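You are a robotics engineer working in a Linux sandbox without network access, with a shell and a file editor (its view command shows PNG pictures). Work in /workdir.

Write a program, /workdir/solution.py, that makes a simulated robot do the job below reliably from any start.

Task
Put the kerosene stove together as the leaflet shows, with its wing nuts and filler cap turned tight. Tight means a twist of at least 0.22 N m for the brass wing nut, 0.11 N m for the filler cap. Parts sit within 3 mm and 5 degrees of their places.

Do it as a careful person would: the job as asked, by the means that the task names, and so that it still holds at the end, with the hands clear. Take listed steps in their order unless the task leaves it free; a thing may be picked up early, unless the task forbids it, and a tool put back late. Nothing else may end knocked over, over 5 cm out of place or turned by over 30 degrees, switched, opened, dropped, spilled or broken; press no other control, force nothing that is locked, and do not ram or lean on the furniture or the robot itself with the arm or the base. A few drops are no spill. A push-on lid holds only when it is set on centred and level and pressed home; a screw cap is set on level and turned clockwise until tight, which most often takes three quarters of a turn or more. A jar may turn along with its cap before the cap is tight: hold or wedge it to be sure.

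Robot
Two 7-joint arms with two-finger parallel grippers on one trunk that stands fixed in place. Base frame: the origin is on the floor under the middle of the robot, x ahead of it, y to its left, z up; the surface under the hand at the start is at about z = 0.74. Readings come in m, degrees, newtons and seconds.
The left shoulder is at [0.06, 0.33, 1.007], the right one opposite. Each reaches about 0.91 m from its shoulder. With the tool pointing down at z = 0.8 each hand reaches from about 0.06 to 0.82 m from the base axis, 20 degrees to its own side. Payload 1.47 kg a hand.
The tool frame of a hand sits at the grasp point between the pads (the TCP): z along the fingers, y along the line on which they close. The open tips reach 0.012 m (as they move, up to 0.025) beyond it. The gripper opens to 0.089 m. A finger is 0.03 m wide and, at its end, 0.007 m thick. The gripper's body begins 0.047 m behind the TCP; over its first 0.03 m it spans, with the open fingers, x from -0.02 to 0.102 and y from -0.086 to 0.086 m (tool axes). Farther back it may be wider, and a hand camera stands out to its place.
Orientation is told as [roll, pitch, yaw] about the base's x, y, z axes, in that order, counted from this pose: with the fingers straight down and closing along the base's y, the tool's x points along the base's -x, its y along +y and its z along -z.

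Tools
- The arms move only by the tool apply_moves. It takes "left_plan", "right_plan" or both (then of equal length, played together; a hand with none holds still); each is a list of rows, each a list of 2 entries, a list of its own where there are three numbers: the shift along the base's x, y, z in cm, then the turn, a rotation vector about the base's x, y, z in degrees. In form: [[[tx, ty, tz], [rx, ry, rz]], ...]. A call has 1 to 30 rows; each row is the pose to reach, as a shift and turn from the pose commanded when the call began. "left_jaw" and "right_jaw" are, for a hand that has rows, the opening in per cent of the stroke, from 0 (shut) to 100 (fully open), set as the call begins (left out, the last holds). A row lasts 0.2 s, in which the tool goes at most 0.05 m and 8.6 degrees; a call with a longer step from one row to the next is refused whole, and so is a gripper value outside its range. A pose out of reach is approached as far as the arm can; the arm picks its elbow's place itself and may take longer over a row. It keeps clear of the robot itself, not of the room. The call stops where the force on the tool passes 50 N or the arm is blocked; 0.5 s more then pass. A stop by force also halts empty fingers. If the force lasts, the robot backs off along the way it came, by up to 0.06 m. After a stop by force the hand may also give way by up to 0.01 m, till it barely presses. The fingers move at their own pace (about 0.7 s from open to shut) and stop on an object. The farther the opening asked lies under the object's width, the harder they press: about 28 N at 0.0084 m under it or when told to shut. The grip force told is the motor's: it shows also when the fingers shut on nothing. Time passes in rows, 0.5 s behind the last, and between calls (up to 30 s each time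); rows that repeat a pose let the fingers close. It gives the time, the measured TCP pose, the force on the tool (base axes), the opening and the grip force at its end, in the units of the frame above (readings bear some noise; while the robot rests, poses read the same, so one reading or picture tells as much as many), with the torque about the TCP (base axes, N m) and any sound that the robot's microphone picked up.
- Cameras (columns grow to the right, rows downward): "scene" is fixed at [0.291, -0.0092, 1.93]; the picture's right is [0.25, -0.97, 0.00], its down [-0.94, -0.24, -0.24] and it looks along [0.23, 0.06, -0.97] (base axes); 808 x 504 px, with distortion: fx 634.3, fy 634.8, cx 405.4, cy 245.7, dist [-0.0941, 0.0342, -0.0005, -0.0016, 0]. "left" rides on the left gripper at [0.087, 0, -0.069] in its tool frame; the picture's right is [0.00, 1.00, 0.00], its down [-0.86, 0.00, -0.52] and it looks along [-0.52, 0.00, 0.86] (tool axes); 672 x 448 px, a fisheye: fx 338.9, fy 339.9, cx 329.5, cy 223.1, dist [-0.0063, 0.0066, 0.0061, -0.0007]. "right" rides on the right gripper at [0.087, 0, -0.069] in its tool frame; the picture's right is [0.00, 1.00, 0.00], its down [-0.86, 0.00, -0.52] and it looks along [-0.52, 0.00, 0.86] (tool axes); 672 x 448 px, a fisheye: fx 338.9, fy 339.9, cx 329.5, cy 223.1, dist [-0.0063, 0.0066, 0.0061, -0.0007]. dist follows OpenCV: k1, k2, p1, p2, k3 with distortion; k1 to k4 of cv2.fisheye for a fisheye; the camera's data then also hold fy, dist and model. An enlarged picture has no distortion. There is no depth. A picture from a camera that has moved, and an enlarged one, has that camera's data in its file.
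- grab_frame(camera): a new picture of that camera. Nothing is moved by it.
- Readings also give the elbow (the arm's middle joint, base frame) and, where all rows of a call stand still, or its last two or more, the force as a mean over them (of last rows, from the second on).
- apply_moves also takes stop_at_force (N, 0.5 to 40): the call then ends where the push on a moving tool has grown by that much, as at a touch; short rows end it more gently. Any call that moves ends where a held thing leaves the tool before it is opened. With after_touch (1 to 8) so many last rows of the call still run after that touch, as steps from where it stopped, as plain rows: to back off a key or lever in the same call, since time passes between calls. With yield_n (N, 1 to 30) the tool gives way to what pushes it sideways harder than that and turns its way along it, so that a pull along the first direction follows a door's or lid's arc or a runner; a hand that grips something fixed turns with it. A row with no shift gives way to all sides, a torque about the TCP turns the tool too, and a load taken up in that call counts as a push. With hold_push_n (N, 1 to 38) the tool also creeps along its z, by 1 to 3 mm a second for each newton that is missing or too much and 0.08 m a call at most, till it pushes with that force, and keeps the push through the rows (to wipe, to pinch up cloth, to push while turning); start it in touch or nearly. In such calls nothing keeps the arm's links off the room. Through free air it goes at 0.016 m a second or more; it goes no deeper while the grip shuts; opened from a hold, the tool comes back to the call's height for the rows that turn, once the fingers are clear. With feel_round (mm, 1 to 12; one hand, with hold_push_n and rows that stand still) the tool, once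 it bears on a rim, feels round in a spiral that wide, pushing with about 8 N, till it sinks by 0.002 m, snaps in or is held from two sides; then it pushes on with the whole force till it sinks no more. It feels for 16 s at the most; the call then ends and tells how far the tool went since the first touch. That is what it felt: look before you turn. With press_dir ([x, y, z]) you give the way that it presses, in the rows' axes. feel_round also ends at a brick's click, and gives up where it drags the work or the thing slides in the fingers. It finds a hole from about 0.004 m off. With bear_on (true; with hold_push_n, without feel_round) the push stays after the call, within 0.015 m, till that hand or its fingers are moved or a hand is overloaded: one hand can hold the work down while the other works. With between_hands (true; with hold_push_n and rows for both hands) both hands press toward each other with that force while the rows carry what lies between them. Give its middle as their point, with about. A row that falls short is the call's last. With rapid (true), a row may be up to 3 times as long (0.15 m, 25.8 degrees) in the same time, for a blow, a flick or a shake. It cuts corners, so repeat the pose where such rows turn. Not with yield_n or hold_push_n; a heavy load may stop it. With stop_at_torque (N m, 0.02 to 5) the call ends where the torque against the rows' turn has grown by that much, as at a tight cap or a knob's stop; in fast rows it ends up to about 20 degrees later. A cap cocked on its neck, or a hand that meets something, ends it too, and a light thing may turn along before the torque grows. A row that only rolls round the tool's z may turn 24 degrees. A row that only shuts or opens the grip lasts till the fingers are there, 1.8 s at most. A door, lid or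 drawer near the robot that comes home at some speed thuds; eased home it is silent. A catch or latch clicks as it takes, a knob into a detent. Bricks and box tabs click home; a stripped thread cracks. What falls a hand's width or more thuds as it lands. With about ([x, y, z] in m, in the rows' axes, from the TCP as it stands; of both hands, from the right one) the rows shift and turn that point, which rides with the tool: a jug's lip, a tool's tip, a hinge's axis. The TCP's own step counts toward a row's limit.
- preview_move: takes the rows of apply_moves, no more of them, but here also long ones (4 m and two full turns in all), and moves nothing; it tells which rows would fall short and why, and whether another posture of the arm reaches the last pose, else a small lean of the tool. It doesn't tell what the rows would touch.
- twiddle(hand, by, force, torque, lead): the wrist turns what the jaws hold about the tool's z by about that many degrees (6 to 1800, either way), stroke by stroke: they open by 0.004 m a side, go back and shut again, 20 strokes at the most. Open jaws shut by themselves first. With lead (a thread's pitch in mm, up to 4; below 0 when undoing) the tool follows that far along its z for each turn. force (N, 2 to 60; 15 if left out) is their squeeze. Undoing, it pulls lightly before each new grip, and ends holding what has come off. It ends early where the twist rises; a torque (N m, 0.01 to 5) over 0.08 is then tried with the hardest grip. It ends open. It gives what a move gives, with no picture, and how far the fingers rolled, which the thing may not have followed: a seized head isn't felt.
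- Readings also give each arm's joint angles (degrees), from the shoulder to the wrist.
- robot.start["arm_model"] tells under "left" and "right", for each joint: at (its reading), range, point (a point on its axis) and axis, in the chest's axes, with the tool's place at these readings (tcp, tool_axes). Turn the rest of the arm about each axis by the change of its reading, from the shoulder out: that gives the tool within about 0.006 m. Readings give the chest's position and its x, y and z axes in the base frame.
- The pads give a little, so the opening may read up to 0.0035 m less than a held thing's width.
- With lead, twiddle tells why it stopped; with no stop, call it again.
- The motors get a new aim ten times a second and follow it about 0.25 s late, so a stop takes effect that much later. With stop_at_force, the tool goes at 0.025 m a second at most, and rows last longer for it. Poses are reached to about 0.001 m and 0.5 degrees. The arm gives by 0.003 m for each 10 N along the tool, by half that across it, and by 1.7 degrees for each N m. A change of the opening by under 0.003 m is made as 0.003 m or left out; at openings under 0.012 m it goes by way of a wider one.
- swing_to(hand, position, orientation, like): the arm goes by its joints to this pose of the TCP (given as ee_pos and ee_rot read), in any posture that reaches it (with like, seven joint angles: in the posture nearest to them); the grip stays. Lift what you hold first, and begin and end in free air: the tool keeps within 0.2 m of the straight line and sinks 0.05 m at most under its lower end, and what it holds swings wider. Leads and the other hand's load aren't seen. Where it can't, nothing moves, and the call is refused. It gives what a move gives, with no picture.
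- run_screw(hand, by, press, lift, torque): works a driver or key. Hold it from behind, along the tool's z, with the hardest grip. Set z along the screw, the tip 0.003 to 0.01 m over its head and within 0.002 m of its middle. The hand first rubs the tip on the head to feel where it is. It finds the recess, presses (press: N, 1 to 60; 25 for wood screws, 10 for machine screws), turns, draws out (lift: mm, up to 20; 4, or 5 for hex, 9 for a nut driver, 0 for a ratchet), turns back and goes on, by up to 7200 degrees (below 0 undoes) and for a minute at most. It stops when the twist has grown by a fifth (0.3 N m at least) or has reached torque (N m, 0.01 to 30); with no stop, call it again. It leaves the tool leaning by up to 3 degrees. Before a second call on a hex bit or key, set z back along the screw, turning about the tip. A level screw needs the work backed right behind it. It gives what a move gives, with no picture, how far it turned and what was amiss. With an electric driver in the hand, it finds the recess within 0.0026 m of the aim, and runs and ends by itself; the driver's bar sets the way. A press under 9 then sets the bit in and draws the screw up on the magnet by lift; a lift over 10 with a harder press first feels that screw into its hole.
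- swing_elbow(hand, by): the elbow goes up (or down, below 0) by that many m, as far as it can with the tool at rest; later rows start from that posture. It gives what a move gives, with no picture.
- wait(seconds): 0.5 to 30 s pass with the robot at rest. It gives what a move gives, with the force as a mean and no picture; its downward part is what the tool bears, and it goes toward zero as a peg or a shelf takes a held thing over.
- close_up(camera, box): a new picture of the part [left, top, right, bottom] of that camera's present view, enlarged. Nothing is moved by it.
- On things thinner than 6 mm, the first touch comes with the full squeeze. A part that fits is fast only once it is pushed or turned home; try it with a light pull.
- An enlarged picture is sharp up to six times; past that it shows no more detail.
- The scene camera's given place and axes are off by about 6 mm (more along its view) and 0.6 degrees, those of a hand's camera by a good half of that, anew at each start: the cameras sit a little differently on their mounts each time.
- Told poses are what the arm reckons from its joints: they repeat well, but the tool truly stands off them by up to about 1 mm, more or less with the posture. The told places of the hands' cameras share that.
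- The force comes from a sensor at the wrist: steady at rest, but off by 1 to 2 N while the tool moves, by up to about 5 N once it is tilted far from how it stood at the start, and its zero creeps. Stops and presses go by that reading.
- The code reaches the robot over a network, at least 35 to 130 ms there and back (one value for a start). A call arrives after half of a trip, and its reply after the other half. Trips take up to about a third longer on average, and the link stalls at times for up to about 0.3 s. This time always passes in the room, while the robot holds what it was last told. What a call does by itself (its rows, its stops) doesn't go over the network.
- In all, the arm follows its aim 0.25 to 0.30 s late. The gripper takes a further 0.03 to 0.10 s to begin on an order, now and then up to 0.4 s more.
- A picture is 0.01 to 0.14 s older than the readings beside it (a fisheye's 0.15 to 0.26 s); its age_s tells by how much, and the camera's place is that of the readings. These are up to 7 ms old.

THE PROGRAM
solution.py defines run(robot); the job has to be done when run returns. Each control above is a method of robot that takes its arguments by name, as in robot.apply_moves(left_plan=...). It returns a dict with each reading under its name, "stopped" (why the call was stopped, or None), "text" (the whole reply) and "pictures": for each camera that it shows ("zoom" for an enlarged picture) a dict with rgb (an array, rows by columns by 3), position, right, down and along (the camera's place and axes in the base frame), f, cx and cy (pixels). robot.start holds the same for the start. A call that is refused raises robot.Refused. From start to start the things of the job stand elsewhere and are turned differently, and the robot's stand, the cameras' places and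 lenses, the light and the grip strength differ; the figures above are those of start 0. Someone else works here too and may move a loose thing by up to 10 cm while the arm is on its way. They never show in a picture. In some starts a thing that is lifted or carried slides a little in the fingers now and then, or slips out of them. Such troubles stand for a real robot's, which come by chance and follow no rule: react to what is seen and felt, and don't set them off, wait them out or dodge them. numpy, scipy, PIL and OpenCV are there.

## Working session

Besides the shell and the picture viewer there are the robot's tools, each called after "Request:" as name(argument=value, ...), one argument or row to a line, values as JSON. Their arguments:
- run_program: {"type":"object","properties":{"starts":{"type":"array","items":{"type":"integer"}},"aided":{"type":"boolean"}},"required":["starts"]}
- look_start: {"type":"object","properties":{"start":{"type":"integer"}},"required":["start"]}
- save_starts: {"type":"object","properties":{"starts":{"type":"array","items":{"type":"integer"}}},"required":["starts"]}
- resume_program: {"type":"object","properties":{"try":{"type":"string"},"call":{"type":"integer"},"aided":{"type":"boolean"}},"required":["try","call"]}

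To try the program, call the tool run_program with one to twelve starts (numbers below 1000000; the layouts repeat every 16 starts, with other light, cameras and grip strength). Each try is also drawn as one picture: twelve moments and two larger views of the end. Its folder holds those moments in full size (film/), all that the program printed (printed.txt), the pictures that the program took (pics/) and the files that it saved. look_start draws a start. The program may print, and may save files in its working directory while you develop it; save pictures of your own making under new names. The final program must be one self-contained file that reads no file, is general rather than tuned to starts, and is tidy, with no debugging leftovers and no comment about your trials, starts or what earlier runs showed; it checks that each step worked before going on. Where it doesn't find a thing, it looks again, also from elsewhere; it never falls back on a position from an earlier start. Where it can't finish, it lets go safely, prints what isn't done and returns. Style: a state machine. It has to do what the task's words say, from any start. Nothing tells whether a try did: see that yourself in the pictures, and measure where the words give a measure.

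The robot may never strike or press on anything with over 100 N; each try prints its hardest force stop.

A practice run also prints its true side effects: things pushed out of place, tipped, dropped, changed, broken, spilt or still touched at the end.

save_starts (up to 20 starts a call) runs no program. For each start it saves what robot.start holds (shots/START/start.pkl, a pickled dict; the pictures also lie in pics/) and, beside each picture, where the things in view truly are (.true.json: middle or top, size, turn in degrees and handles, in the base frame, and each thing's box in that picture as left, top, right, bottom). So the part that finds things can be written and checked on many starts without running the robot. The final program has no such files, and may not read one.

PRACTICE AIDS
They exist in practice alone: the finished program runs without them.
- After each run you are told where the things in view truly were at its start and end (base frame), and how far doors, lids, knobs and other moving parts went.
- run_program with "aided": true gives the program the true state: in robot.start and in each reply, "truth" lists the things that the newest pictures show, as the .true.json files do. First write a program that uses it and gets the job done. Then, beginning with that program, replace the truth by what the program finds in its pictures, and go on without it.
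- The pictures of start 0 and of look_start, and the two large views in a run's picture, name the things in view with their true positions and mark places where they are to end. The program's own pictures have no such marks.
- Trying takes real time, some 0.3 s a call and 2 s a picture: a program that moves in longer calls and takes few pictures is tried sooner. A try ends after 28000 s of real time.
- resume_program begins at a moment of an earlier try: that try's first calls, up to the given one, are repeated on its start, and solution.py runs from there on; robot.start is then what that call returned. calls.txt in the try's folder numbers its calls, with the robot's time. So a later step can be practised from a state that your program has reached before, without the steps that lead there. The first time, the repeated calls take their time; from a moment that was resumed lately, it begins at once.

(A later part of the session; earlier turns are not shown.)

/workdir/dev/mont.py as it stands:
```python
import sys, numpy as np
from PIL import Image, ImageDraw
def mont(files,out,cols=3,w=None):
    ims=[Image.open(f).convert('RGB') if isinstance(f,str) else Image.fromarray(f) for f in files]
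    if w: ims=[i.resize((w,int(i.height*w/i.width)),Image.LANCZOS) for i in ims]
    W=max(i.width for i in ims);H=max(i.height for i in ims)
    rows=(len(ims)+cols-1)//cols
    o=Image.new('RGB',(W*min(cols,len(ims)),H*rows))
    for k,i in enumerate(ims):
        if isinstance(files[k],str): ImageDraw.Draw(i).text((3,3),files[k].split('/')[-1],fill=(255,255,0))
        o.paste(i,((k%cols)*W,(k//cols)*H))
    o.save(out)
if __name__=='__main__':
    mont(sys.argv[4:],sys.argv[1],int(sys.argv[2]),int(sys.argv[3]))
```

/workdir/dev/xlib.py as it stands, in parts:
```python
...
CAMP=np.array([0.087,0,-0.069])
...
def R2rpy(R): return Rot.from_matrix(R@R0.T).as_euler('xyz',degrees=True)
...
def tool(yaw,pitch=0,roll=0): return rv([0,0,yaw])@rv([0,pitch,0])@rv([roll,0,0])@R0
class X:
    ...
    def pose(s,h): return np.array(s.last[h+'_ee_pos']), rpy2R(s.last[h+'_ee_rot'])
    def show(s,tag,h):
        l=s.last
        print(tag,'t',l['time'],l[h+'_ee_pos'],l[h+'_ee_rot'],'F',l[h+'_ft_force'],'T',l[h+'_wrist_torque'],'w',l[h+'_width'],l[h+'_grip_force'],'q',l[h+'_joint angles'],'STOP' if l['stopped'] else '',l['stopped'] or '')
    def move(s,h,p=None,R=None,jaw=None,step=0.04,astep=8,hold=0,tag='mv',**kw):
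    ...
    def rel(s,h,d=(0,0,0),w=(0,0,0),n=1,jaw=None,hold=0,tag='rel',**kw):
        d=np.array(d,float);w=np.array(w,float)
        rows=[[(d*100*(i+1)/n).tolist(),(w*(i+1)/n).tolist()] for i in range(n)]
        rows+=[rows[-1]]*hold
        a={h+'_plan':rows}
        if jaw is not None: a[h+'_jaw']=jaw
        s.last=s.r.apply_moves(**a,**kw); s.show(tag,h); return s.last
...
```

Request:
run_program(
  starts=[0],
)

```text
start 0: the program ran to its end; ended at 70 s after 79 calls; force stops 0; side effects: none; picture: runs/004_start0/film.png
truly, at the start (base frame, m): stove tank middle [0.564, 0.18, 0.845], turned -74.0 degrees; stove wick middle [0.374, 0.5, 0.778], turned -93.0 degrees; stove wick middle [0.372, 0.468, 0.778], turned -93.0 degrees; stove wick middle [0.371, 0.436, 0.778], turned -93.0 degrees; stove wick middle [0.369, 0.404, 0.778], turned -93.0 degrees; stove wick middle [0.368, 0.372, 0.778], turned -93.0 degrees; stove wick middle [0.366, 0.34, 0.778], turned -93.0 degrees; fuel dipstick middle [0.347, 0.596, 0.746], turned -128.0 degrees; narrow flame sleeve middle [0.434, -0.197, 0.774], turned -118.0 degrees; flame spreader middle [0.531, -0.257, 0.754], turned 176.0 degrees; wide flame sleeve middle [0.505, -0.381, 0.779], turned 106.0 degrees; stove chimney middle [0.384, -0.048, 0.782], turned -88.0 degrees; stove top plate middle [0.565, 0.492, 0.746], turned 102.0 degrees; pan ring middle [0.605, -0.1, 0.76], turned -84.0 degrees; brass wing nut middle [0.392, 0.222, 0.749], turned -74.0 degrees; brass wing nut middle [0.366, 0.089, 0.749], turned -141.0 degrees
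truly, at the end (base frame, m): stove tank middle [0.564, 0.18, 0.845], turned -74.0 degrees; stove wick middle [0.374, 0.5, 0.778], turned -93.0 degrees; stove wick middle [0.372, 0.468, 0.778], turned -93.0 degrees; stove wick middle [0.371, 0.436, 0.778], turned -93.0 degrees; stove wick middle [0.369, 0.404, 0.778], turned -93.0 degrees; stove wick middle [0.368, 0.372, 0.778], turned -93.0 degrees; stove wick middle [0.366, 0.34, 0.778], turned -93.0 degrees; narrow flame sleeve middle [0.434, -0.197, 0.774], turned -118.0 degrees; flame spreader middle [0.531, -0.257, 0.754], turned 176.0 degrees; wide flame sleeve middle [0.505, -0.381, 0.779], turned 106.0 degrees; stove chimney middle [0.384, -0.048, 0.782], turned -88.0 degrees; stove top plate middle [0.565, 0.492, 0.746], turned 102.0 degrees; pan ring middle [0.605, -0.1, 0.76], turned -84.0 degrees; brass wing nut middle [0.392, 0.222, 0.749], turned -74.0 degrees; brass wing nut middle [0.366, 0.089, 0.749], turned -141.0 degrees; brass wing nut middle [0.319, 0.118, 0.749], turned -74.0 degrees
0.01, 0.01, 0.02] w 0.089 0.1 q [-4.0, -15.2, 2.4, 158.7, 40.0, 39.6, 66.3]  
mv t 43.5 [0.3149, 0.2453, 0.8352] [-0.1, -23.8, -79.8] F [0.0, 0.3, -0.2] T [-0.05, 0.0, 0.01] w 0.089 0.2 q [-0.5, -31.4, 6.9, 171.6, 42.6, 41.2, 72.6]  
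mv t 45.9 [0.329, 0.1683, 0.8505] [0.1, 21.5, -80.1] F [0.0, 0.2, -0.3] T [-0.01, 0.01, -0.02] w 0.089 0.1 q [-18.8, -12.5, 58.3, 144.3, -4.5, 58.4, 140.2]  
mv t 48.6 [0.3493, 0.4002, 1.1003] [-0.3, -0.3, -59.9] F [-0.2, 0.4, -0.1] T [-0.06, -0.04, 0.0] w 0.089 0.1 q [-24.7, -34.6, 7.4, 125.6, 4.5, 89.1, 101.3]  
mv t 50.2 [0.4502, -0.2989, 1.0992] [0.0, 0.2, 60.0] F [-0.1, 0.0, 0.0] T [-0.01, -0.02, 0.0] w 0.089 0.0 q [127.4, -83.0, -40.6, 103.8, -65.1, 134.9, -175.2]  
mv t 52.3 [0.4401, -0.1868, 0.9249] [0.0, 21.3, 60.1] F [-0.5, -0.1, 0.0] T [0.01, -0.07, 0.03] w 0.089 0.0 q [142.6, -85.2, -67.5, 109.7, -70.1, 129.7, -161.0]  
mv t 54.1 [0.3959, -0.2615, 0.8972] [0.1, -15.0, 59.8] F [0.0, -0.1, -0.2] T [0.02, 0.0, 0.0] w 0.089 0.0 q [99.3, -115.8, -61.7, 148.9, -81.2, 111.4, -175.5]  
mv t 56.2 [0.5099, -0.2493, 0.9023] [0.2, 14.5, 59.6] F [-0.3, 0.0, -0.1] T [0.0, -0.04, 0.01] w 0.089 0.0 q [137.9, -98.8, -60.9, 107.7, -88.4, 134.7, -175.2]  
mv t 57.5 [0.5098, -0.2493, 0.9023] [0.2, 14.5, 59.6] F [-0.3, 0.0, -0.2] T [0.0, -0.04, 0.02] w 0.089 0.0 q [137.9, -98.8, -60.9, 107.7, -88.4, 134.7, -175.2]  
mv t 58.6 [0.5098, -0.2525, 0.9022] [0.2, 14.5, 59.6] F [-0.2, 0.2, -0.2] T [-0.03, -0.03, 0.01] w 0.089 0.1 q [137.4, -98.8, -60.9, 108.0, -88.3, 134.7, -175.5]  
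mv t 59.7 [0.507, -0.2583, 0.9011] [0.2, 13.8, 59.1] F [-0.4, 0.0, -0.2] T [-0.02, -0.06, 0.02] w 0.089 0.0 q [135.8, -99.5, -60.7, 109.4, -88.2, 134.4, -175.3]  
mv t 61.8 [0.4493, -0.1995, 1.1006] [0.3, 0.2, 60.1] F [-0.3, 0.2, -0.1] T [-0.02, -0.04, -0.01] w 0.089 0.0 q [144.1, -82.8, -41.0, 100.0, -68.3, 135.8, -163.4]  
mv t 63.8 [0.3873, -0.0416, 0.9612] [-0.4, 21.2, 69.9] F [-0.1, 0.2, 0.0] T [-0.04, -0.02, 0.01] w 0.089 0.1 q [169.0, -82.3, -65.4, 97.3, -69.0, 132.8, -154.5]  
mv t 66.1 [0.3418, -0.1622, 0.9146] [0.2, -24.0, 70.1] F [0.1, 0.0, -0.1] T [0.01, 0.01, -0.01] w 0.089 0.1 q [105.4, -115.6, -62.8, 157.0, -79.4, 100.3, -171.1]  
mv t 68.4 [0.5059, -0.125, 0.9601] [0.3, 4.3, 69.9] F [-0.2, 0.2, -0.2] T [-0.04, -0.03, 0.0] w 0.089 0.3 q [153.0, -95.4, -54.6, 102.0, -87.3, 129.9, -175.5]  
mv t 69.5 [0.5061, -0.1265, 0.9589] [0.3, 4.2, 69.8] F [-0.2, 0.3, -0.2] T [-0.04, -0.03, 0.0] w 0.089 0.0 q [154.3, -97.7, -52.5, 102.2, -89.5, 132.3, -175.5]
```

```bash
cd /workdir; cat > dev/pk.py <<'EOF'
import sys,pickle,numpy as np
from PIL import Image
sys.path.insert(0,'dev')
from mont import mont
d=sys.argv[1]
ims=[pickle.load(open(f'{d}/{n}.pkl','rb'))['rgb'][::-1,::-1].copy() for n in sys.argv[4:]]
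mont(ims,'v/a.png',int(sys.argv[2]),int(sys.argv[3]))
EOF
python3 dev/pk.py runs/004_start0 4 500 rack1 rack2 wick0 dip0 dip1 dip2 plate0 plate1 nut0 nut1 nut2 cap0
```

```text
(no output)
```

View /workdir/v/a.png

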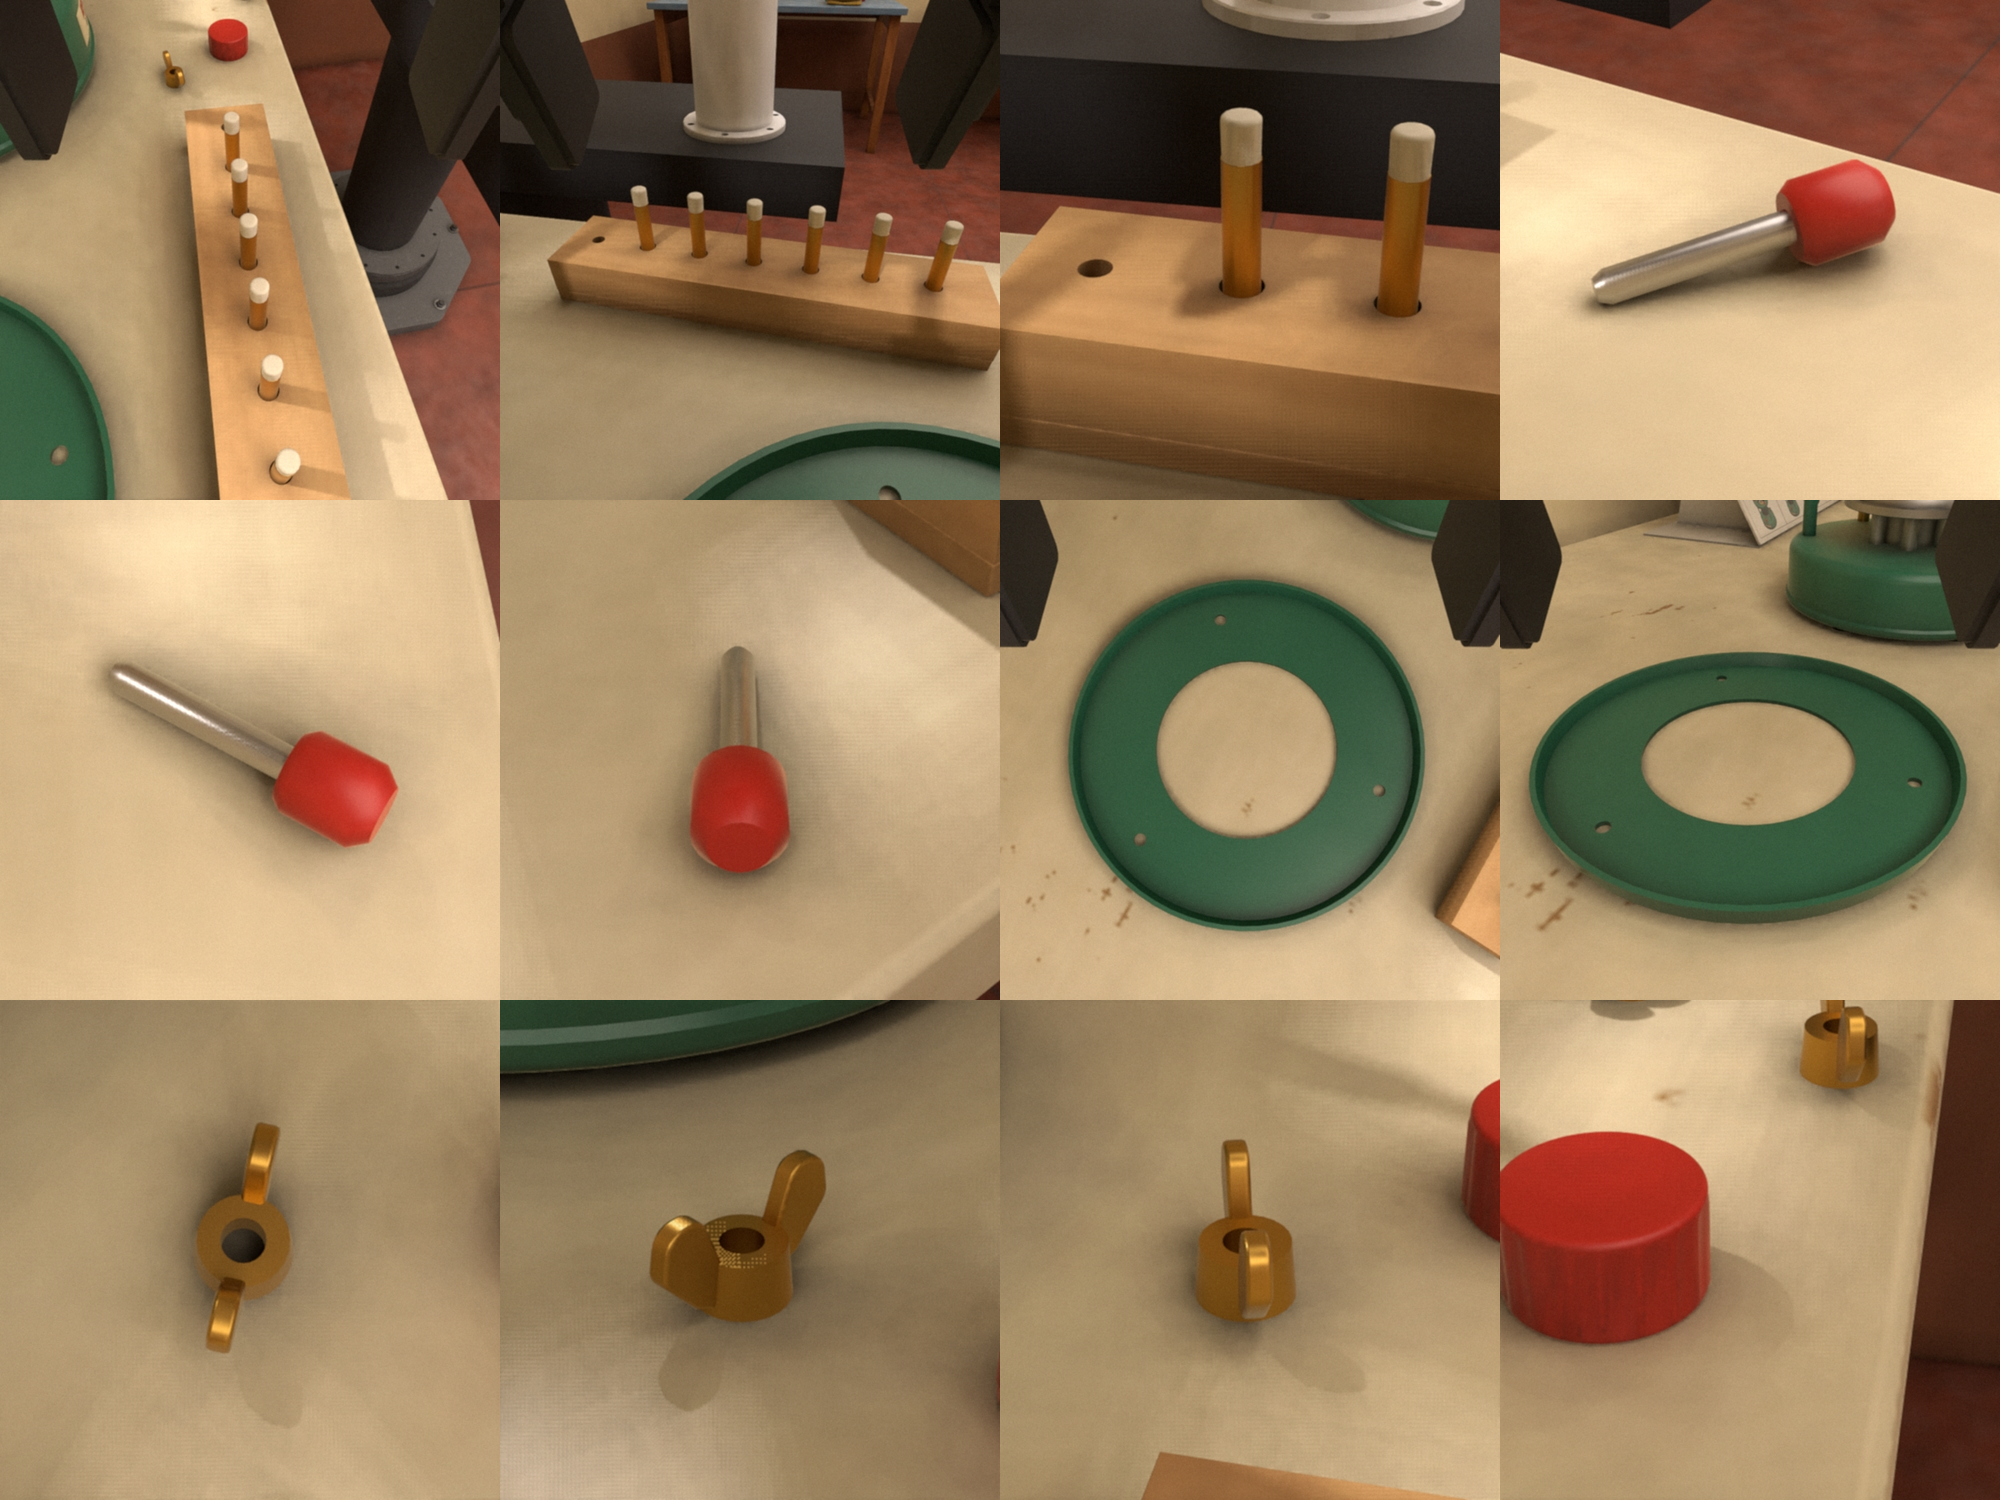

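```bash
cd /workdir; python3 dev/pk.py runs/004_start0 5 400 narrow0 narrow1 spreader0 spreader1 wide0 wide1 chim0 chim1 ring0 ring1
```

```text
(no output)
```

View /workdir/v/a.png

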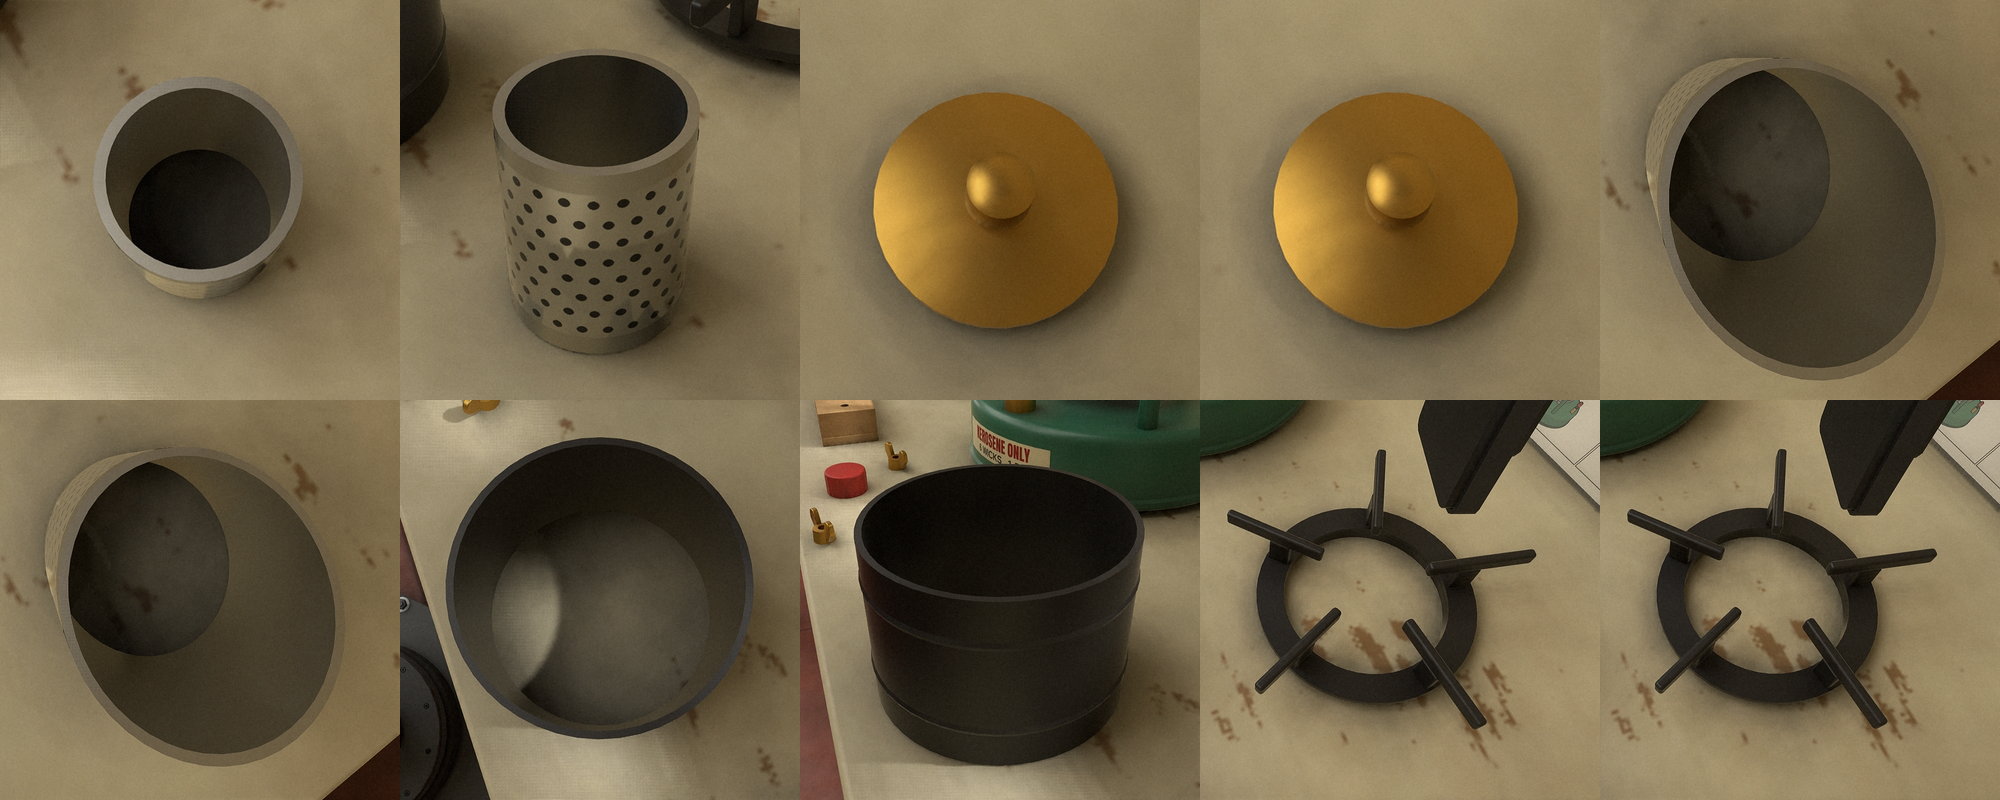

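```bash
cd /workdir; cat > dev/kin.py <<'EOF'
class Kin:
    def __init__(s,model,chest):
        s.q0=np.array(model['at']); s.lim=np.array(model['range'])
        s.pt=np.array(model['point'])+chest; s.ax=np.array(model['axis']); s.ax/=np.linalg.norm(s.ax,axis=1)[:,None]
        s.tcp=np.array(model['tcp'])+chest; s.R=Rot.from_matrix(np.array(model['tool_axes']).T).as_matrix()
    def fk(s,q):
        R=np.eye(3);t=np.zeros(3);P=[];A=[]
        Rs=Rot.from_rotvec(s.ax*np.radians(q-s.q0)[:,None]).as_matrix()
        for i in range(7):
            P.append(R@s.pt[i]+t);A.append(R@s.ax[i])
            t=t+R@(s.pt[i]-Rs[i]@s.pt[i]);R=R@Rs[i]
        return R@s.tcp+t,R@s.R,np.array(P),np.array(A)
    def ik(s,p,R,q=None):
        sg1=s.ax[0][2]
        if q is None:
            d=np.array(p)-0.247*R[:,2]-s.pt[0]; az=np.degrees(np.arctan2(d[1],d[0]))
            q=np.array([az*sg1,20,0,90,0,70,0.])
            _,Rq,_,A=s.fk(q); x=Rq.T@R[:,0]; q[6]=np.degrees(np.arctan2(x[1],x[0]))*np.sign(A[6]@Rq[:,2])
        q=np.array(q,float); free=[0,1,3,4,5,6]
        for it in range(40):
            t,Rq,P,A=s.fk(q)
            e=np.r_[p-t,0.3*Rot.from_matrix(R@Rq.T).as_rotvec()]
            if np.linalg.norm(e)<2e-5: break
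            J=np.vstack([np.cross(A,t-P).T,0.3*A.T])[:,free]
            dq=np.linalg.solve(J.T@J+1e-5*np.eye(6),J.T@e); dq*=min(1,0.4/np.abs(dq).max())
            q[free]+=np.degrees(dq)
        q=(q+180)%360-180
        return q,np.linalg.norm(e)
EOF
cat > dev/t.py <<'EOF'
exec(open('dev/xlib.py').read());exec(open('dev/kin.py').read())
np.set_printoptions(precision=3,suppress=True,linewidth=150)
for st in (0,5):
  d=pickle.load(open(f'shots/{st}/start.pkl','rb'))
  for h in ('left','right'):
    k=Kin(d['arm_model'][h],np.array(d['chest position']))
    p,R,P,A=k.fk(np.zeros(7)); print(h,p,R.round(2).tolist()); print(np.c_[P,A]) if st==0 else 0
k=Kin(d['arm_model']['left'],np.array(d['chest position']))
for z in (0.76,0.85,0.95,1.0,1.05,1.1):
  o=[]
  for tilt in (0,10,20,30,45):
    for r in np.arange(0.55,0.95,0.005):
        q,e=k.ik(np.array([0.06+r,0.33,z]),tool(180,tilt))
        if e>1e-4: break
        ql=q
    o.append(round(r-0.005,3))
  print(z,o,ql)
for r in (0.15,0.2,0.25,0.3,0.4,0.5,0.6): print(r,k.ik(np.array([0.06+r,0.33,0.76]),tool(180)))
k=Kin(d['arm_model']['right'],np.array(d['chest position']))
for r in (0.3,0.6): print(r,k.ik(np.array([0.06+r,-0.13,0.76]),tool(-90)))
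EOF
python3 dev/t.py
```

```text
left [-0.041  0.33   1.889] [[-1.0, -0.0, -0.0], [0.0, -1.0, -0.0], [-0.0, -0.0, 1.0]]
[[ 0.06   0.33   1.007  0.     0.    -1.   ]
 [ 0.06   0.33   1.007 -0.     1.     0.   ]
 [ 0.06   0.33   1.3    0.    -0.    -1.   ]
 [ 0.113  0.33   1.3   -0.     1.     0.   ]
 [ 0.035  0.33   1.643  0.     0.    -1.   ]
 [ 0.035  0.33   1.643  0.     1.     0.   ]
 [-0.041  0.33   1.739  0.     0.    -1.   ]]
right [-0.041 -0.33   1.889] [[-1.0, -0.0, -0.0], [0.0, -1.0, 0.0], [-0.0, 0.0, 1.0]]
[[ 0.06  -0.33   1.007  0.     0.     1.   ]
 [ 0.06  -0.33   1.007 -0.     1.     0.   ]
 [ 0.06  -0.33   1.3   -0.    -0.     1.   ]
 [ 0.113 -0.33   1.3    0.     1.    -0.   ]
 [ 0.035 -0.33   1.643  0.     0.     1.   ]
 [ 0.035 -0.33   1.643  0.     1.    -0.   ]
 [-0.041 -0.33   1.74  -0.     0.     1.   ]]
left [-0.041  0.33   1.89 ] [[-1.0, -0.0, 0.0], [0.0, -1.0, -0.0], [0.0, -0.0, 1.0]]
right [-0.041 -0.33   1.889] [[-1.0, 0.0, -0.0], [-0.0, -1.0, 0.0], [-0.0, 0.0, 1.0]]
0.76 [np.float64(0.72), np.float64(0.765), np.float64(0.8), np.float64(0.83), np.float64(0.86)] [-0.004 83.808  0.    36.458 -0.004 14.733  0.003]
0.85 [np.float64(0.715), np.float64(0.76), np.float64(0.8), np.float64(0.835), np.float64(0.875)] [-0.004 79.602  0.    29.282 -0.003 26.115  0.002]
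0.95 [np.float64(0.695), np.float64(0.74), np.float64(0.785), np.float64(0.825), np.float64(0.87)] [-0.003 67.39   0.    35.437 -0.001 32.172  0.001]
1.0 [np.float64(0.675), np.float64(0.725), np.float64(0.77), np.float64(0.815), np.float64(0.865)] [-0.004 64.909  0.    31.792 -0.001 38.298  0.001]
1.05 [np.float64(0.655), np.float64(0.705), np.float64(0.755), np.float64(0.8), np.float64(0.855)] [-0.004 61.764  0.    29.266 -0.001 43.969  0.001]
1.1 [np.float64(0.625), np.float64(0.68), np.float64(0.73), np.float64(0.775), np.float64(0.84)] [-0.004 57.556  0.    28.511 -0.001 48.932  0.001]
0.15 (array([   0.008,  -51.323,    0.   , -166.221,   -0.008,   37.543,    0.007]), np.float64(7.440936104554974e-07))
0.2 (array([   0.008,  -25.146,    0.   , -177.059,   -0.004,   22.205,    0.004]), np.float64(2.7920760570016026e-07))
0.25 (array([  0.007, -12.479,   0.   , 173.197,  -0.   ,  19.281,   0.   ]), np.float64(1.1717909958090759e-07))
0.3 (array([  0.006,  -3.396,   0.   , 163.556,   0.002,  19.839,  -0.002]), np.float64(1.2034315293315965e-08))
0.4 (array([  0.004,  11.278,   0.   , 143.639,   0.003,  25.083,  -0.004]), np.float64(5.396514722498602e-08))
0.5 (array([  0.002,  24.979,   0.   , 121.714,   0.002,  33.306,  -0.003]), np.float64(4.827002958338842e-07))
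0.6 (array([ 0.   , 40.15 ,  0.   , 95.424,  0.001, 44.425, -0.002]), np.float64(3.6634760566720846e-08))
0.3 (array([ 33.677,   5.776,   0.   , 151.633,  -0.008,  22.591, -56.326]), np.float64(7.596086489178595e-07))
0.6 (array([ 18.435,  46.015,   0.   ,  84.935,  -0.003,  49.051, -71.57 ]), np.float64(4.478375352202719e-08))
```

```bash
cd /workdir; cat >> dev/xlib.py <<'EOF'
    def swing(s,h,p,R,tag='sw'):
        k=Kin(s.r.start['arm_model'][h],np.array(s.r.start['chest position'])) if 'arm_model' in s.r.start else None
        q,e=k.ik(np.array(p),R)
        try:
            s.last=s.r.swing_to(hand=h,position=list(map(float,p)),orientation=R2rpy(R).tolist(),like=q.tolist())
        except s.r.Refused as ex:
            print('REFUSED',p,q.round(),e,ex); return
        print('  want',np.round(p,4),q.round(1),round(e,4)); s.show(tag,h); return s.last
    def view(s,h,target,dist,yaw,tilt):
        R=tool(yaw,31.2-tilt); a=R@np.array([-0.5175,0,0.8557])
        c=np.array(target)-dist*a
        s.swing(h,c-R@CAMP,R); s.last=s.r.wait(seconds=0.5)
    def zoom(s,h,P,size,name=None):
        p,R=s.pose(h); c=p+R@CAMP; d=R.T@(np.array(P)-c)
        x,y,z=d[1],d@[-0.8557,0,-0.5175],d@[-0.5175,0,0.8557]
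        r=math.hypot(x,y); th=math.atan2(r,z); u=329.5+339*th*x/r; v=223+339*th*y/r
        half=339*size/np.linalg.norm(d)
        b=[int(max(0,u-half)),int(max(0,v-half)),int(min(672,u+half)),int(min(448,v+half))]
        z=s.r.close_up(camera=h,box=b)['pictures']['zoom']; z['state']={k:v for k,v in s.last.items() if k not in('pictures','text')}
        if name: pickle.dump(z,open(name+'.pkl','wb'))
        return z
EOF
cat > dev/e3.py <<'EOF'
def run(robot):
    x=X(robot)
    r=x.swing('right',[0.3,-0.45,1.05],tool(-150)); print(r['text'])
    T=np.array([0.564,0.18,0.84])
    for k,(yaw,tilt,dist) in enumerate([(-60,31.2,0.27),(-120,31.2,0.27),(-180,31.2,0.27),(-240,31.2,0.27),(-300,31.2,0.27),(-180,5,0.3),(-90,60,0.33),(-270,60,0.33)]):
        x.view('left',T,dist,yaw,tilt)
        x.zoom('left',T,0.13,f'tw{k}'); x.zoom('left',T,0.07,f'tn{k}')
    # gripper shape
    x.swing('left',[0.45,0.1,1.05],tool(-180))
    x.view('right',[0.45,0.1,1.12],0.35,90-360,80)
    for j in (100,40,0):
        x.rel('left',jaw=j,hold=3); x.zoom('right',[0.45,0.1,1.12],0.16,f'gs{j}')
    x.swing('left',[0.45,0.1,1.05],tool(-90))
    for j in (100,40,0):
        x.rel('left',jaw=j,hold=3); x.zoom('right',[0.45,0.1,1.12],0.16,f'gf{j}')
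    x.swing('right',[0.3,-0.45,1.05],tool(-150))
    x.rel('left',jaw=70)
    x.swing('left',[0.564,0.18,1.02],tool(-180+16-60))
    x.move('left',[0.564,0.18,0.9])
    x.rel('left',jaw=20)
    x.rel('left',(0,0,-0.07),n=14,stop_at_force=4)
    print(x.last['text'])
EOF
cat dev/xlib.py dev/kin.py dev/e3.py > solution.py
```

```text
(no output)
```

Request:
run_program(
  starts=[0],
)

```text
start 0: the program ran to its end; ended at 68 s after 55 calls; force stops 0; side effects: stove tank is still touched; picture: runs/005_start0/film.png
truly, at the start (base frame, m): stove tank middle [0.564, 0.18, 0.845], turned -74.0 degrees; stove wick middle [0.374, 0.5, 0.778], turned -93.0 degrees; stove wick middle [0.372, 0.468, 0.778], turned -93.0 degrees; stove wick middle [0.371, 0.436, 0.778], turned -93.0 degrees; stove wick middle [0.369, 0.404, 0.778], turned -93.0 degrees; stove wick middle [0.368, 0.372, 0.778], turned -93.0 degrees; stove wick middle [0.366, 0.34, 0.778], turned -93.0 degrees; fuel dipstick middle [0.347, 0.596, 0.746], turned -128.0 degrees; narrow flame sleeve middle [0.434, -0.197, 0.774], turned -118.0 degrees; flame spreader middle [0.531, -0.257, 0.754], turned 176.0 degrees; wide flame sleeve middle [0.505, -0.381, 0.779], turned 106.0 degrees; stove chimney middle [0.384, -0.048, 0.782], turned -88.0 degrees; stove top plate middle [0.565, 0.492, 0.746], turned 102.0 degrees; pan ring middle [0.605, -0.1, 0.76], turned -84.0 degrees; brass wing nut middle [0.392, 0.222, 0.749], turned -74.0 degrees; brass wing nut middle [0.366, 0.089, 0.749], turned -141.0 degrees
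truly, at the end (base frame, m): stove tank middle [0.564, 0.18, 0.845], turned -74.0 degrees; stove wick middle [0.374, 0.5, 0.778], turned -93.0 degrees; stove wick middle [0.372, 0.468, 0.778], turned -93.0 degrees; stove wick middle [0.371, 0.436, 0.778], turned -93.0 degrees; stove wick middle [0.369, 0.404, 0.778], turned -93.0 degrees; stove wick middle [0.368, 0.372, 0.778], turned -93.0 degrees; stove wick middle [0.366, 0.34, 0.778], turned -93.0 degrees; fuel dipstick middle [0.347, 0.596, 0.746], turned -128.0 degrees; narrow flame sleeve middle [0.434, -0.197, 0.774], turned -118.0 degrees; flame spreader middle [0.531, -0.257, 0.754], turned 176.0 degrees; wide flame sleeve middle [0.505, -0.381, 0.779], turned 106.0 degrees; stove chimney middle [0.384, -0.048, 0.782], turned -88.0 degrees; stove top plate middle [0.565, 0.492, 0.746], turned 102.0 degrees; pan ring middle [0.605, -0.1, 0.76], turned -84.0 degrees; brass wing nut middle [0.392, 0.222, 0.749], turned -74.0 degrees; brass wing nut middle [0.366, 0.089, 0.749], turned -141.0 degrees
[29.4, -5.1, 1.1, 108.9, 0.1, 76.3, 120.5]  
rel t 52.4 [0.4501, 0.1001, 1.0499] [-0.1, 0.1, -89.9] F [-0.1, 0.0, 0.1] T [0.0, -0.02, 0.0] w 0.0358 0.1 q [29.4, -5.1, 1.1, 108.9, 0.1, 76.3, 120.5]  
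rel t 54.4 [0.4501, 0.1001, 1.0499] [-0.1, 0.1, -89.9] F [0.0, 0.1, 0.0] T [-0.01, -0.01, 0.0] w 0.0 22.4 q [29.4, -5.1, 1.1, 108.9, 0.1, 76.3, 120.5]  
  want [ 0.3  -0.45  1.05] [-26.6 -42.    0.  138.7   0.   83.3 -56.6] 0.0
sw t 58.2 [0.3001, -0.4502, 1.05] [-0.2, 0.1, -150.3] F [-0.1, 0.0, -0.1] T [-0.01, -0.02, -0.01] w 0.089 0.0 q [-27.7, -41.9, 0.6, 138.6, 0.6, 83.4, -56.9]  
rel t 59.5 [0.4501, 0.1, 1.0499] [-0.1, 0.1, -89.9] F [0.1, 0.0, -0.5] T [0.0, 0.02, 0.0] w 0.0621 0.0 q [29.4, -5.1, 1.1, 108.9, 0.1, 76.3, 120.5]  
  want [0.564 0.18  1.02 ] [ 16.6   9.3   0.   96.8  -0.   73.8 -27.4] 0.0
sw t 63.2 [0.5638, 0.1803, 1.0199] [0.2, 0.1, 136.1] F [0.0, 0.0, -0.2] T [0.02, 0.0, 0.0] w 0.0621 0.0 q [18.9, 9.3, -2.6, 96.9, 0.6, 73.8, -27.8]  
mv t 64.4 [0.5639, 0.1794, 0.8997] [0.2, 0.1, 136.1] F [-0.2, 0.1, -0.6] T [-0.02, -0.04, -0.01] w 0.0621 0.0 q [18.4, 14.5, -2.0, 110.1, 0.8, 55.4, -27.8]  
rel t 65.7 [0.5635, 0.1796, 0.8998] [0.2, 0.0, 136.1] F [-0.3, 0.1, 0.0] T [-0.01, -0.05, 0.0] w 0.0176 0.0 q [18.5, 14.4, -2.0, 110.2, 0.8, 55.4, -27.8]  
rel t 67.8 [0.5646, 0.1801, 0.8752] [0.2, 0.0, 136.2] F [0.0, 0.3, 0.9] T [0.02, 0.02, 0.01] w 0.0176 0.1 q [18.2, 16.5, -1.9, 111.7, 0.8, 51.9, -27.9] STOP stopped in row 8 (left hand): the force on the tool changed by as much as was asked; the commanded pose now lies on the row's line, as far along as the tool got
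time: 67.8
left_ee_pos: [0.5646, 0.1801, 0.8752]
left_ee_rot: [0.2, 0.0, 136.2]
left_ft_force: [0.0, 0.3, 0.9]
left_wrist_torque: [0.02, 0.02, 0.01]
left_width: 0.0176
left_grip_force: 0.1
left_joint angles: [18.2, 16.5, -1.9, 111.7, 0.8, 51.9, -27.9]
left_elbow: [0.1881, 0.2901, 1.2732]
right_ee_pos: [0.3001, -0.4502, 1.05]
right_ee_rot: [-0.2, 0.1, -149.8]
right_ft_force: [0.0, 0.2, -0.2]
right_wrist_torque: [-0.02, -0.01, 0.0]
right_width: 0.089
right_grip_force: 0.0
right_joint angles: [-27.5, -41.9, 0.5, 138.6, 0.5, 83.4, -57.3]
right_elbow: [-0.0791, -0.2568, 1.26]
left joints allow a turn about the tool's z of: [150.0, -210.0]
chest position: [0.0001, 0.0001, 1.007]
chest axes: [[1.0, 0.0, 0.0], [0.0, 1.0, 0.0], [0.0, 0.0, 1.0]]
stopped in row 8 (left hand): the force on the tool changed by as much as was asked; the commanded pose now lies on the row's line, as far along as the tool got
```

```bash
cd /workdir; grep -E "^(sw|  want|REF)" runs/005_start0/printed.txt | cut -c1-190 | head -24; python3 dev/pk.py runs/005_start0 3 560 gs100 gs40 gs0 gf100 gf40 gf0
```

```text
  want [ 0.3  -0.45  1.05] [-26.6 -42.    0.  138.7   0.   83.3 -56.6] 0.0
sw t 2.5 [0.2992, -0.4502, 1.0503] [0.2, 0.2, -150.2] F [-0.1, 0.2, 0.0] T [-0.02, -0.01, 0.0] w 0.089 0.2 q [-27.6, -42.3, 0.6, 138.9, 0.5, 83.2, -56.9]  
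  want [0.5376 0.2257 1.002 ] [ 12.3   2.5   0.  108.2  -0.   69.3 132.3] 0.0
sw t 5.2 [0.5373, 0.2265, 1.0026] [0.2, -0.1, -59.9] F [0.0, 0.3, 0.1] T [-0.04, 0.0, -0.01] w 0.089 0.0 q [3.8, 2.2, 8.6, 108.5, -0.4, 69.1, 132.6]  
  want [0.5904 0.2257 1.002 ] [11.1 12.5  0.  95.6 -0.  71.9 71.1] 0.0
sw t 9.4 [0.5901, 0.2256, 1.0014] [0.2, 0.0, -119.9] F [-0.4, 0.4, -0.4] T [-0.06, -0.06, 0.0] w 0.089 0.0 q [8.9, 12.4, 2.4, 96.0, -0.5, 71.5, 71.6]  
  want [0.6167 0.18   1.002 ] [15.1 20.   0.  85.3 -0.  74.7 15.1] 0.0
sw t 12.7 [0.617, 0.1797, 1.0014] [-0.1, -0.1, 180.0] F [0.0, -0.1, -0.4] T [0.01, 0.0, 0.0] w 0.089 0.1 q [12.6, 20.2, 3.1, 85.1, -1.1, 74.8, 15.8]  
  want [0.5904 0.1343 1.002 ] [ 20.3  17.6   0.   88.7  -0.   73.7 -39.7] 0.0
sw t 15.9 [0.5903, 0.1343, 1.0021] [-0.1, 0.1, 120.1] F [-0.2, 0.1, 0.0] T [-0.01, -0.02, 0.0] w 0.089 0.0 q [18.3, 17.5, 2.4, 88.8, -0.8, 73.6, -39.1]  
  want [0.5376 0.1343 1.002 ] [ 22.3   7.7   0.  101.8  -0.   70.5 -97.7] 0.0
sw t 19.2 [0.5374, 0.1345, 1.0023] [-0.3, 0.0, 60.0] F [-0.1, 0.0, 0.0] T [0.01, -0.02, -0.01] w 0.089 0.0 q [18.5, 7.4, 4.0, 102.3, -0.5, 70.0, -97.3]  
  want [0.5424 0.18   1.0386] [ 20.  -12.1   0.  127.  -13.3  41.   28.2] 0.0
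sw t 23.9 [0.5421, 0.1806, 1.0382] [0.0, 26.1, -179.8] F [0.0, 0.2, -0.3] T [-0.02, -0.02, -0.03] w 0.089 0.0 q [19.4, -12.1, 0.6, 127.0, -13.2, 41.1, 28.2]  
  want [0.564  0.3562 0.9866] [-15.1  10.6   0.  103.1  28.6  76.2  65.5] 0.0
sw t 26.9 [0.5642, 0.3565, 0.9867] [0.0, -28.7, -90.0] F [0.3, 0.2, -0.3] T [-0.04, 0.04, 0.0] w 0.089 0.1 q [-14.5, 10.7, -0.6, 103.0, 28.6, 76.3, 65.5]  
  want [0.564  0.0038 0.9866] [ 42.2  49.    0.   42.9 -21.9 107.1 -50.8] 0.0
sw t 31.4 [0.5637, 0.0038, 0.9863] [0.1, -28.7, 89.9] F [0.0, 0.1, 0.0] T [-0.01, 0.01, -0.02] w 0.089 0.0 q [41.2, 48.8, 2.1, 43.2, -23.2, 107.2, -50.3]  
  want [0.45 0.1  1.05] [ 30.6  -5.2   0.  109.1  -0.   76.1  30.6] 0.0
sw t 35.2 [0.4496, 0.1002, 1.0499] [-0.1, 0.1, -179.9] F [-0.2, 0.2, 0.0] T [-0.02, -0.04, -0.01] w 0.089 0.0 q [34.2, -5.3, -3.4, 109.2, -0.5, 76.2, 31.0]  
  want [ 0.45   -0.1354  1.201 ] [  1.7 -16.2   0.  108.9  48.9  86.9  89.1] 0.0
sw t 38.9 [0.4501, -0.1354, 1.2007] [0.2, -48.8, 89.9] F [-0.5, -0.5, -0.1] T [0.06, -0.06, -0.07] w 0.089 0.1 q [1.4, -16.2, 0.2, 108.9, 48.9, 87.1, 89.1]  
  want [0.45 0.1  1.05] [ 30.6  -5.2   0.  109.1  -0.   76.1 120.6] 0.0
sw t 48.3 [0.4501, 0.1001, 1.0497] [-0.1, 0.1, -89.9] F [-0.2, 0.1, 0.1] T [-0.01, -0.03, 0.0] w 0.0 22.4 q [29.4, -5.1, 1.1, 109.0, 0.1, 76.3, 120.5]  
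```

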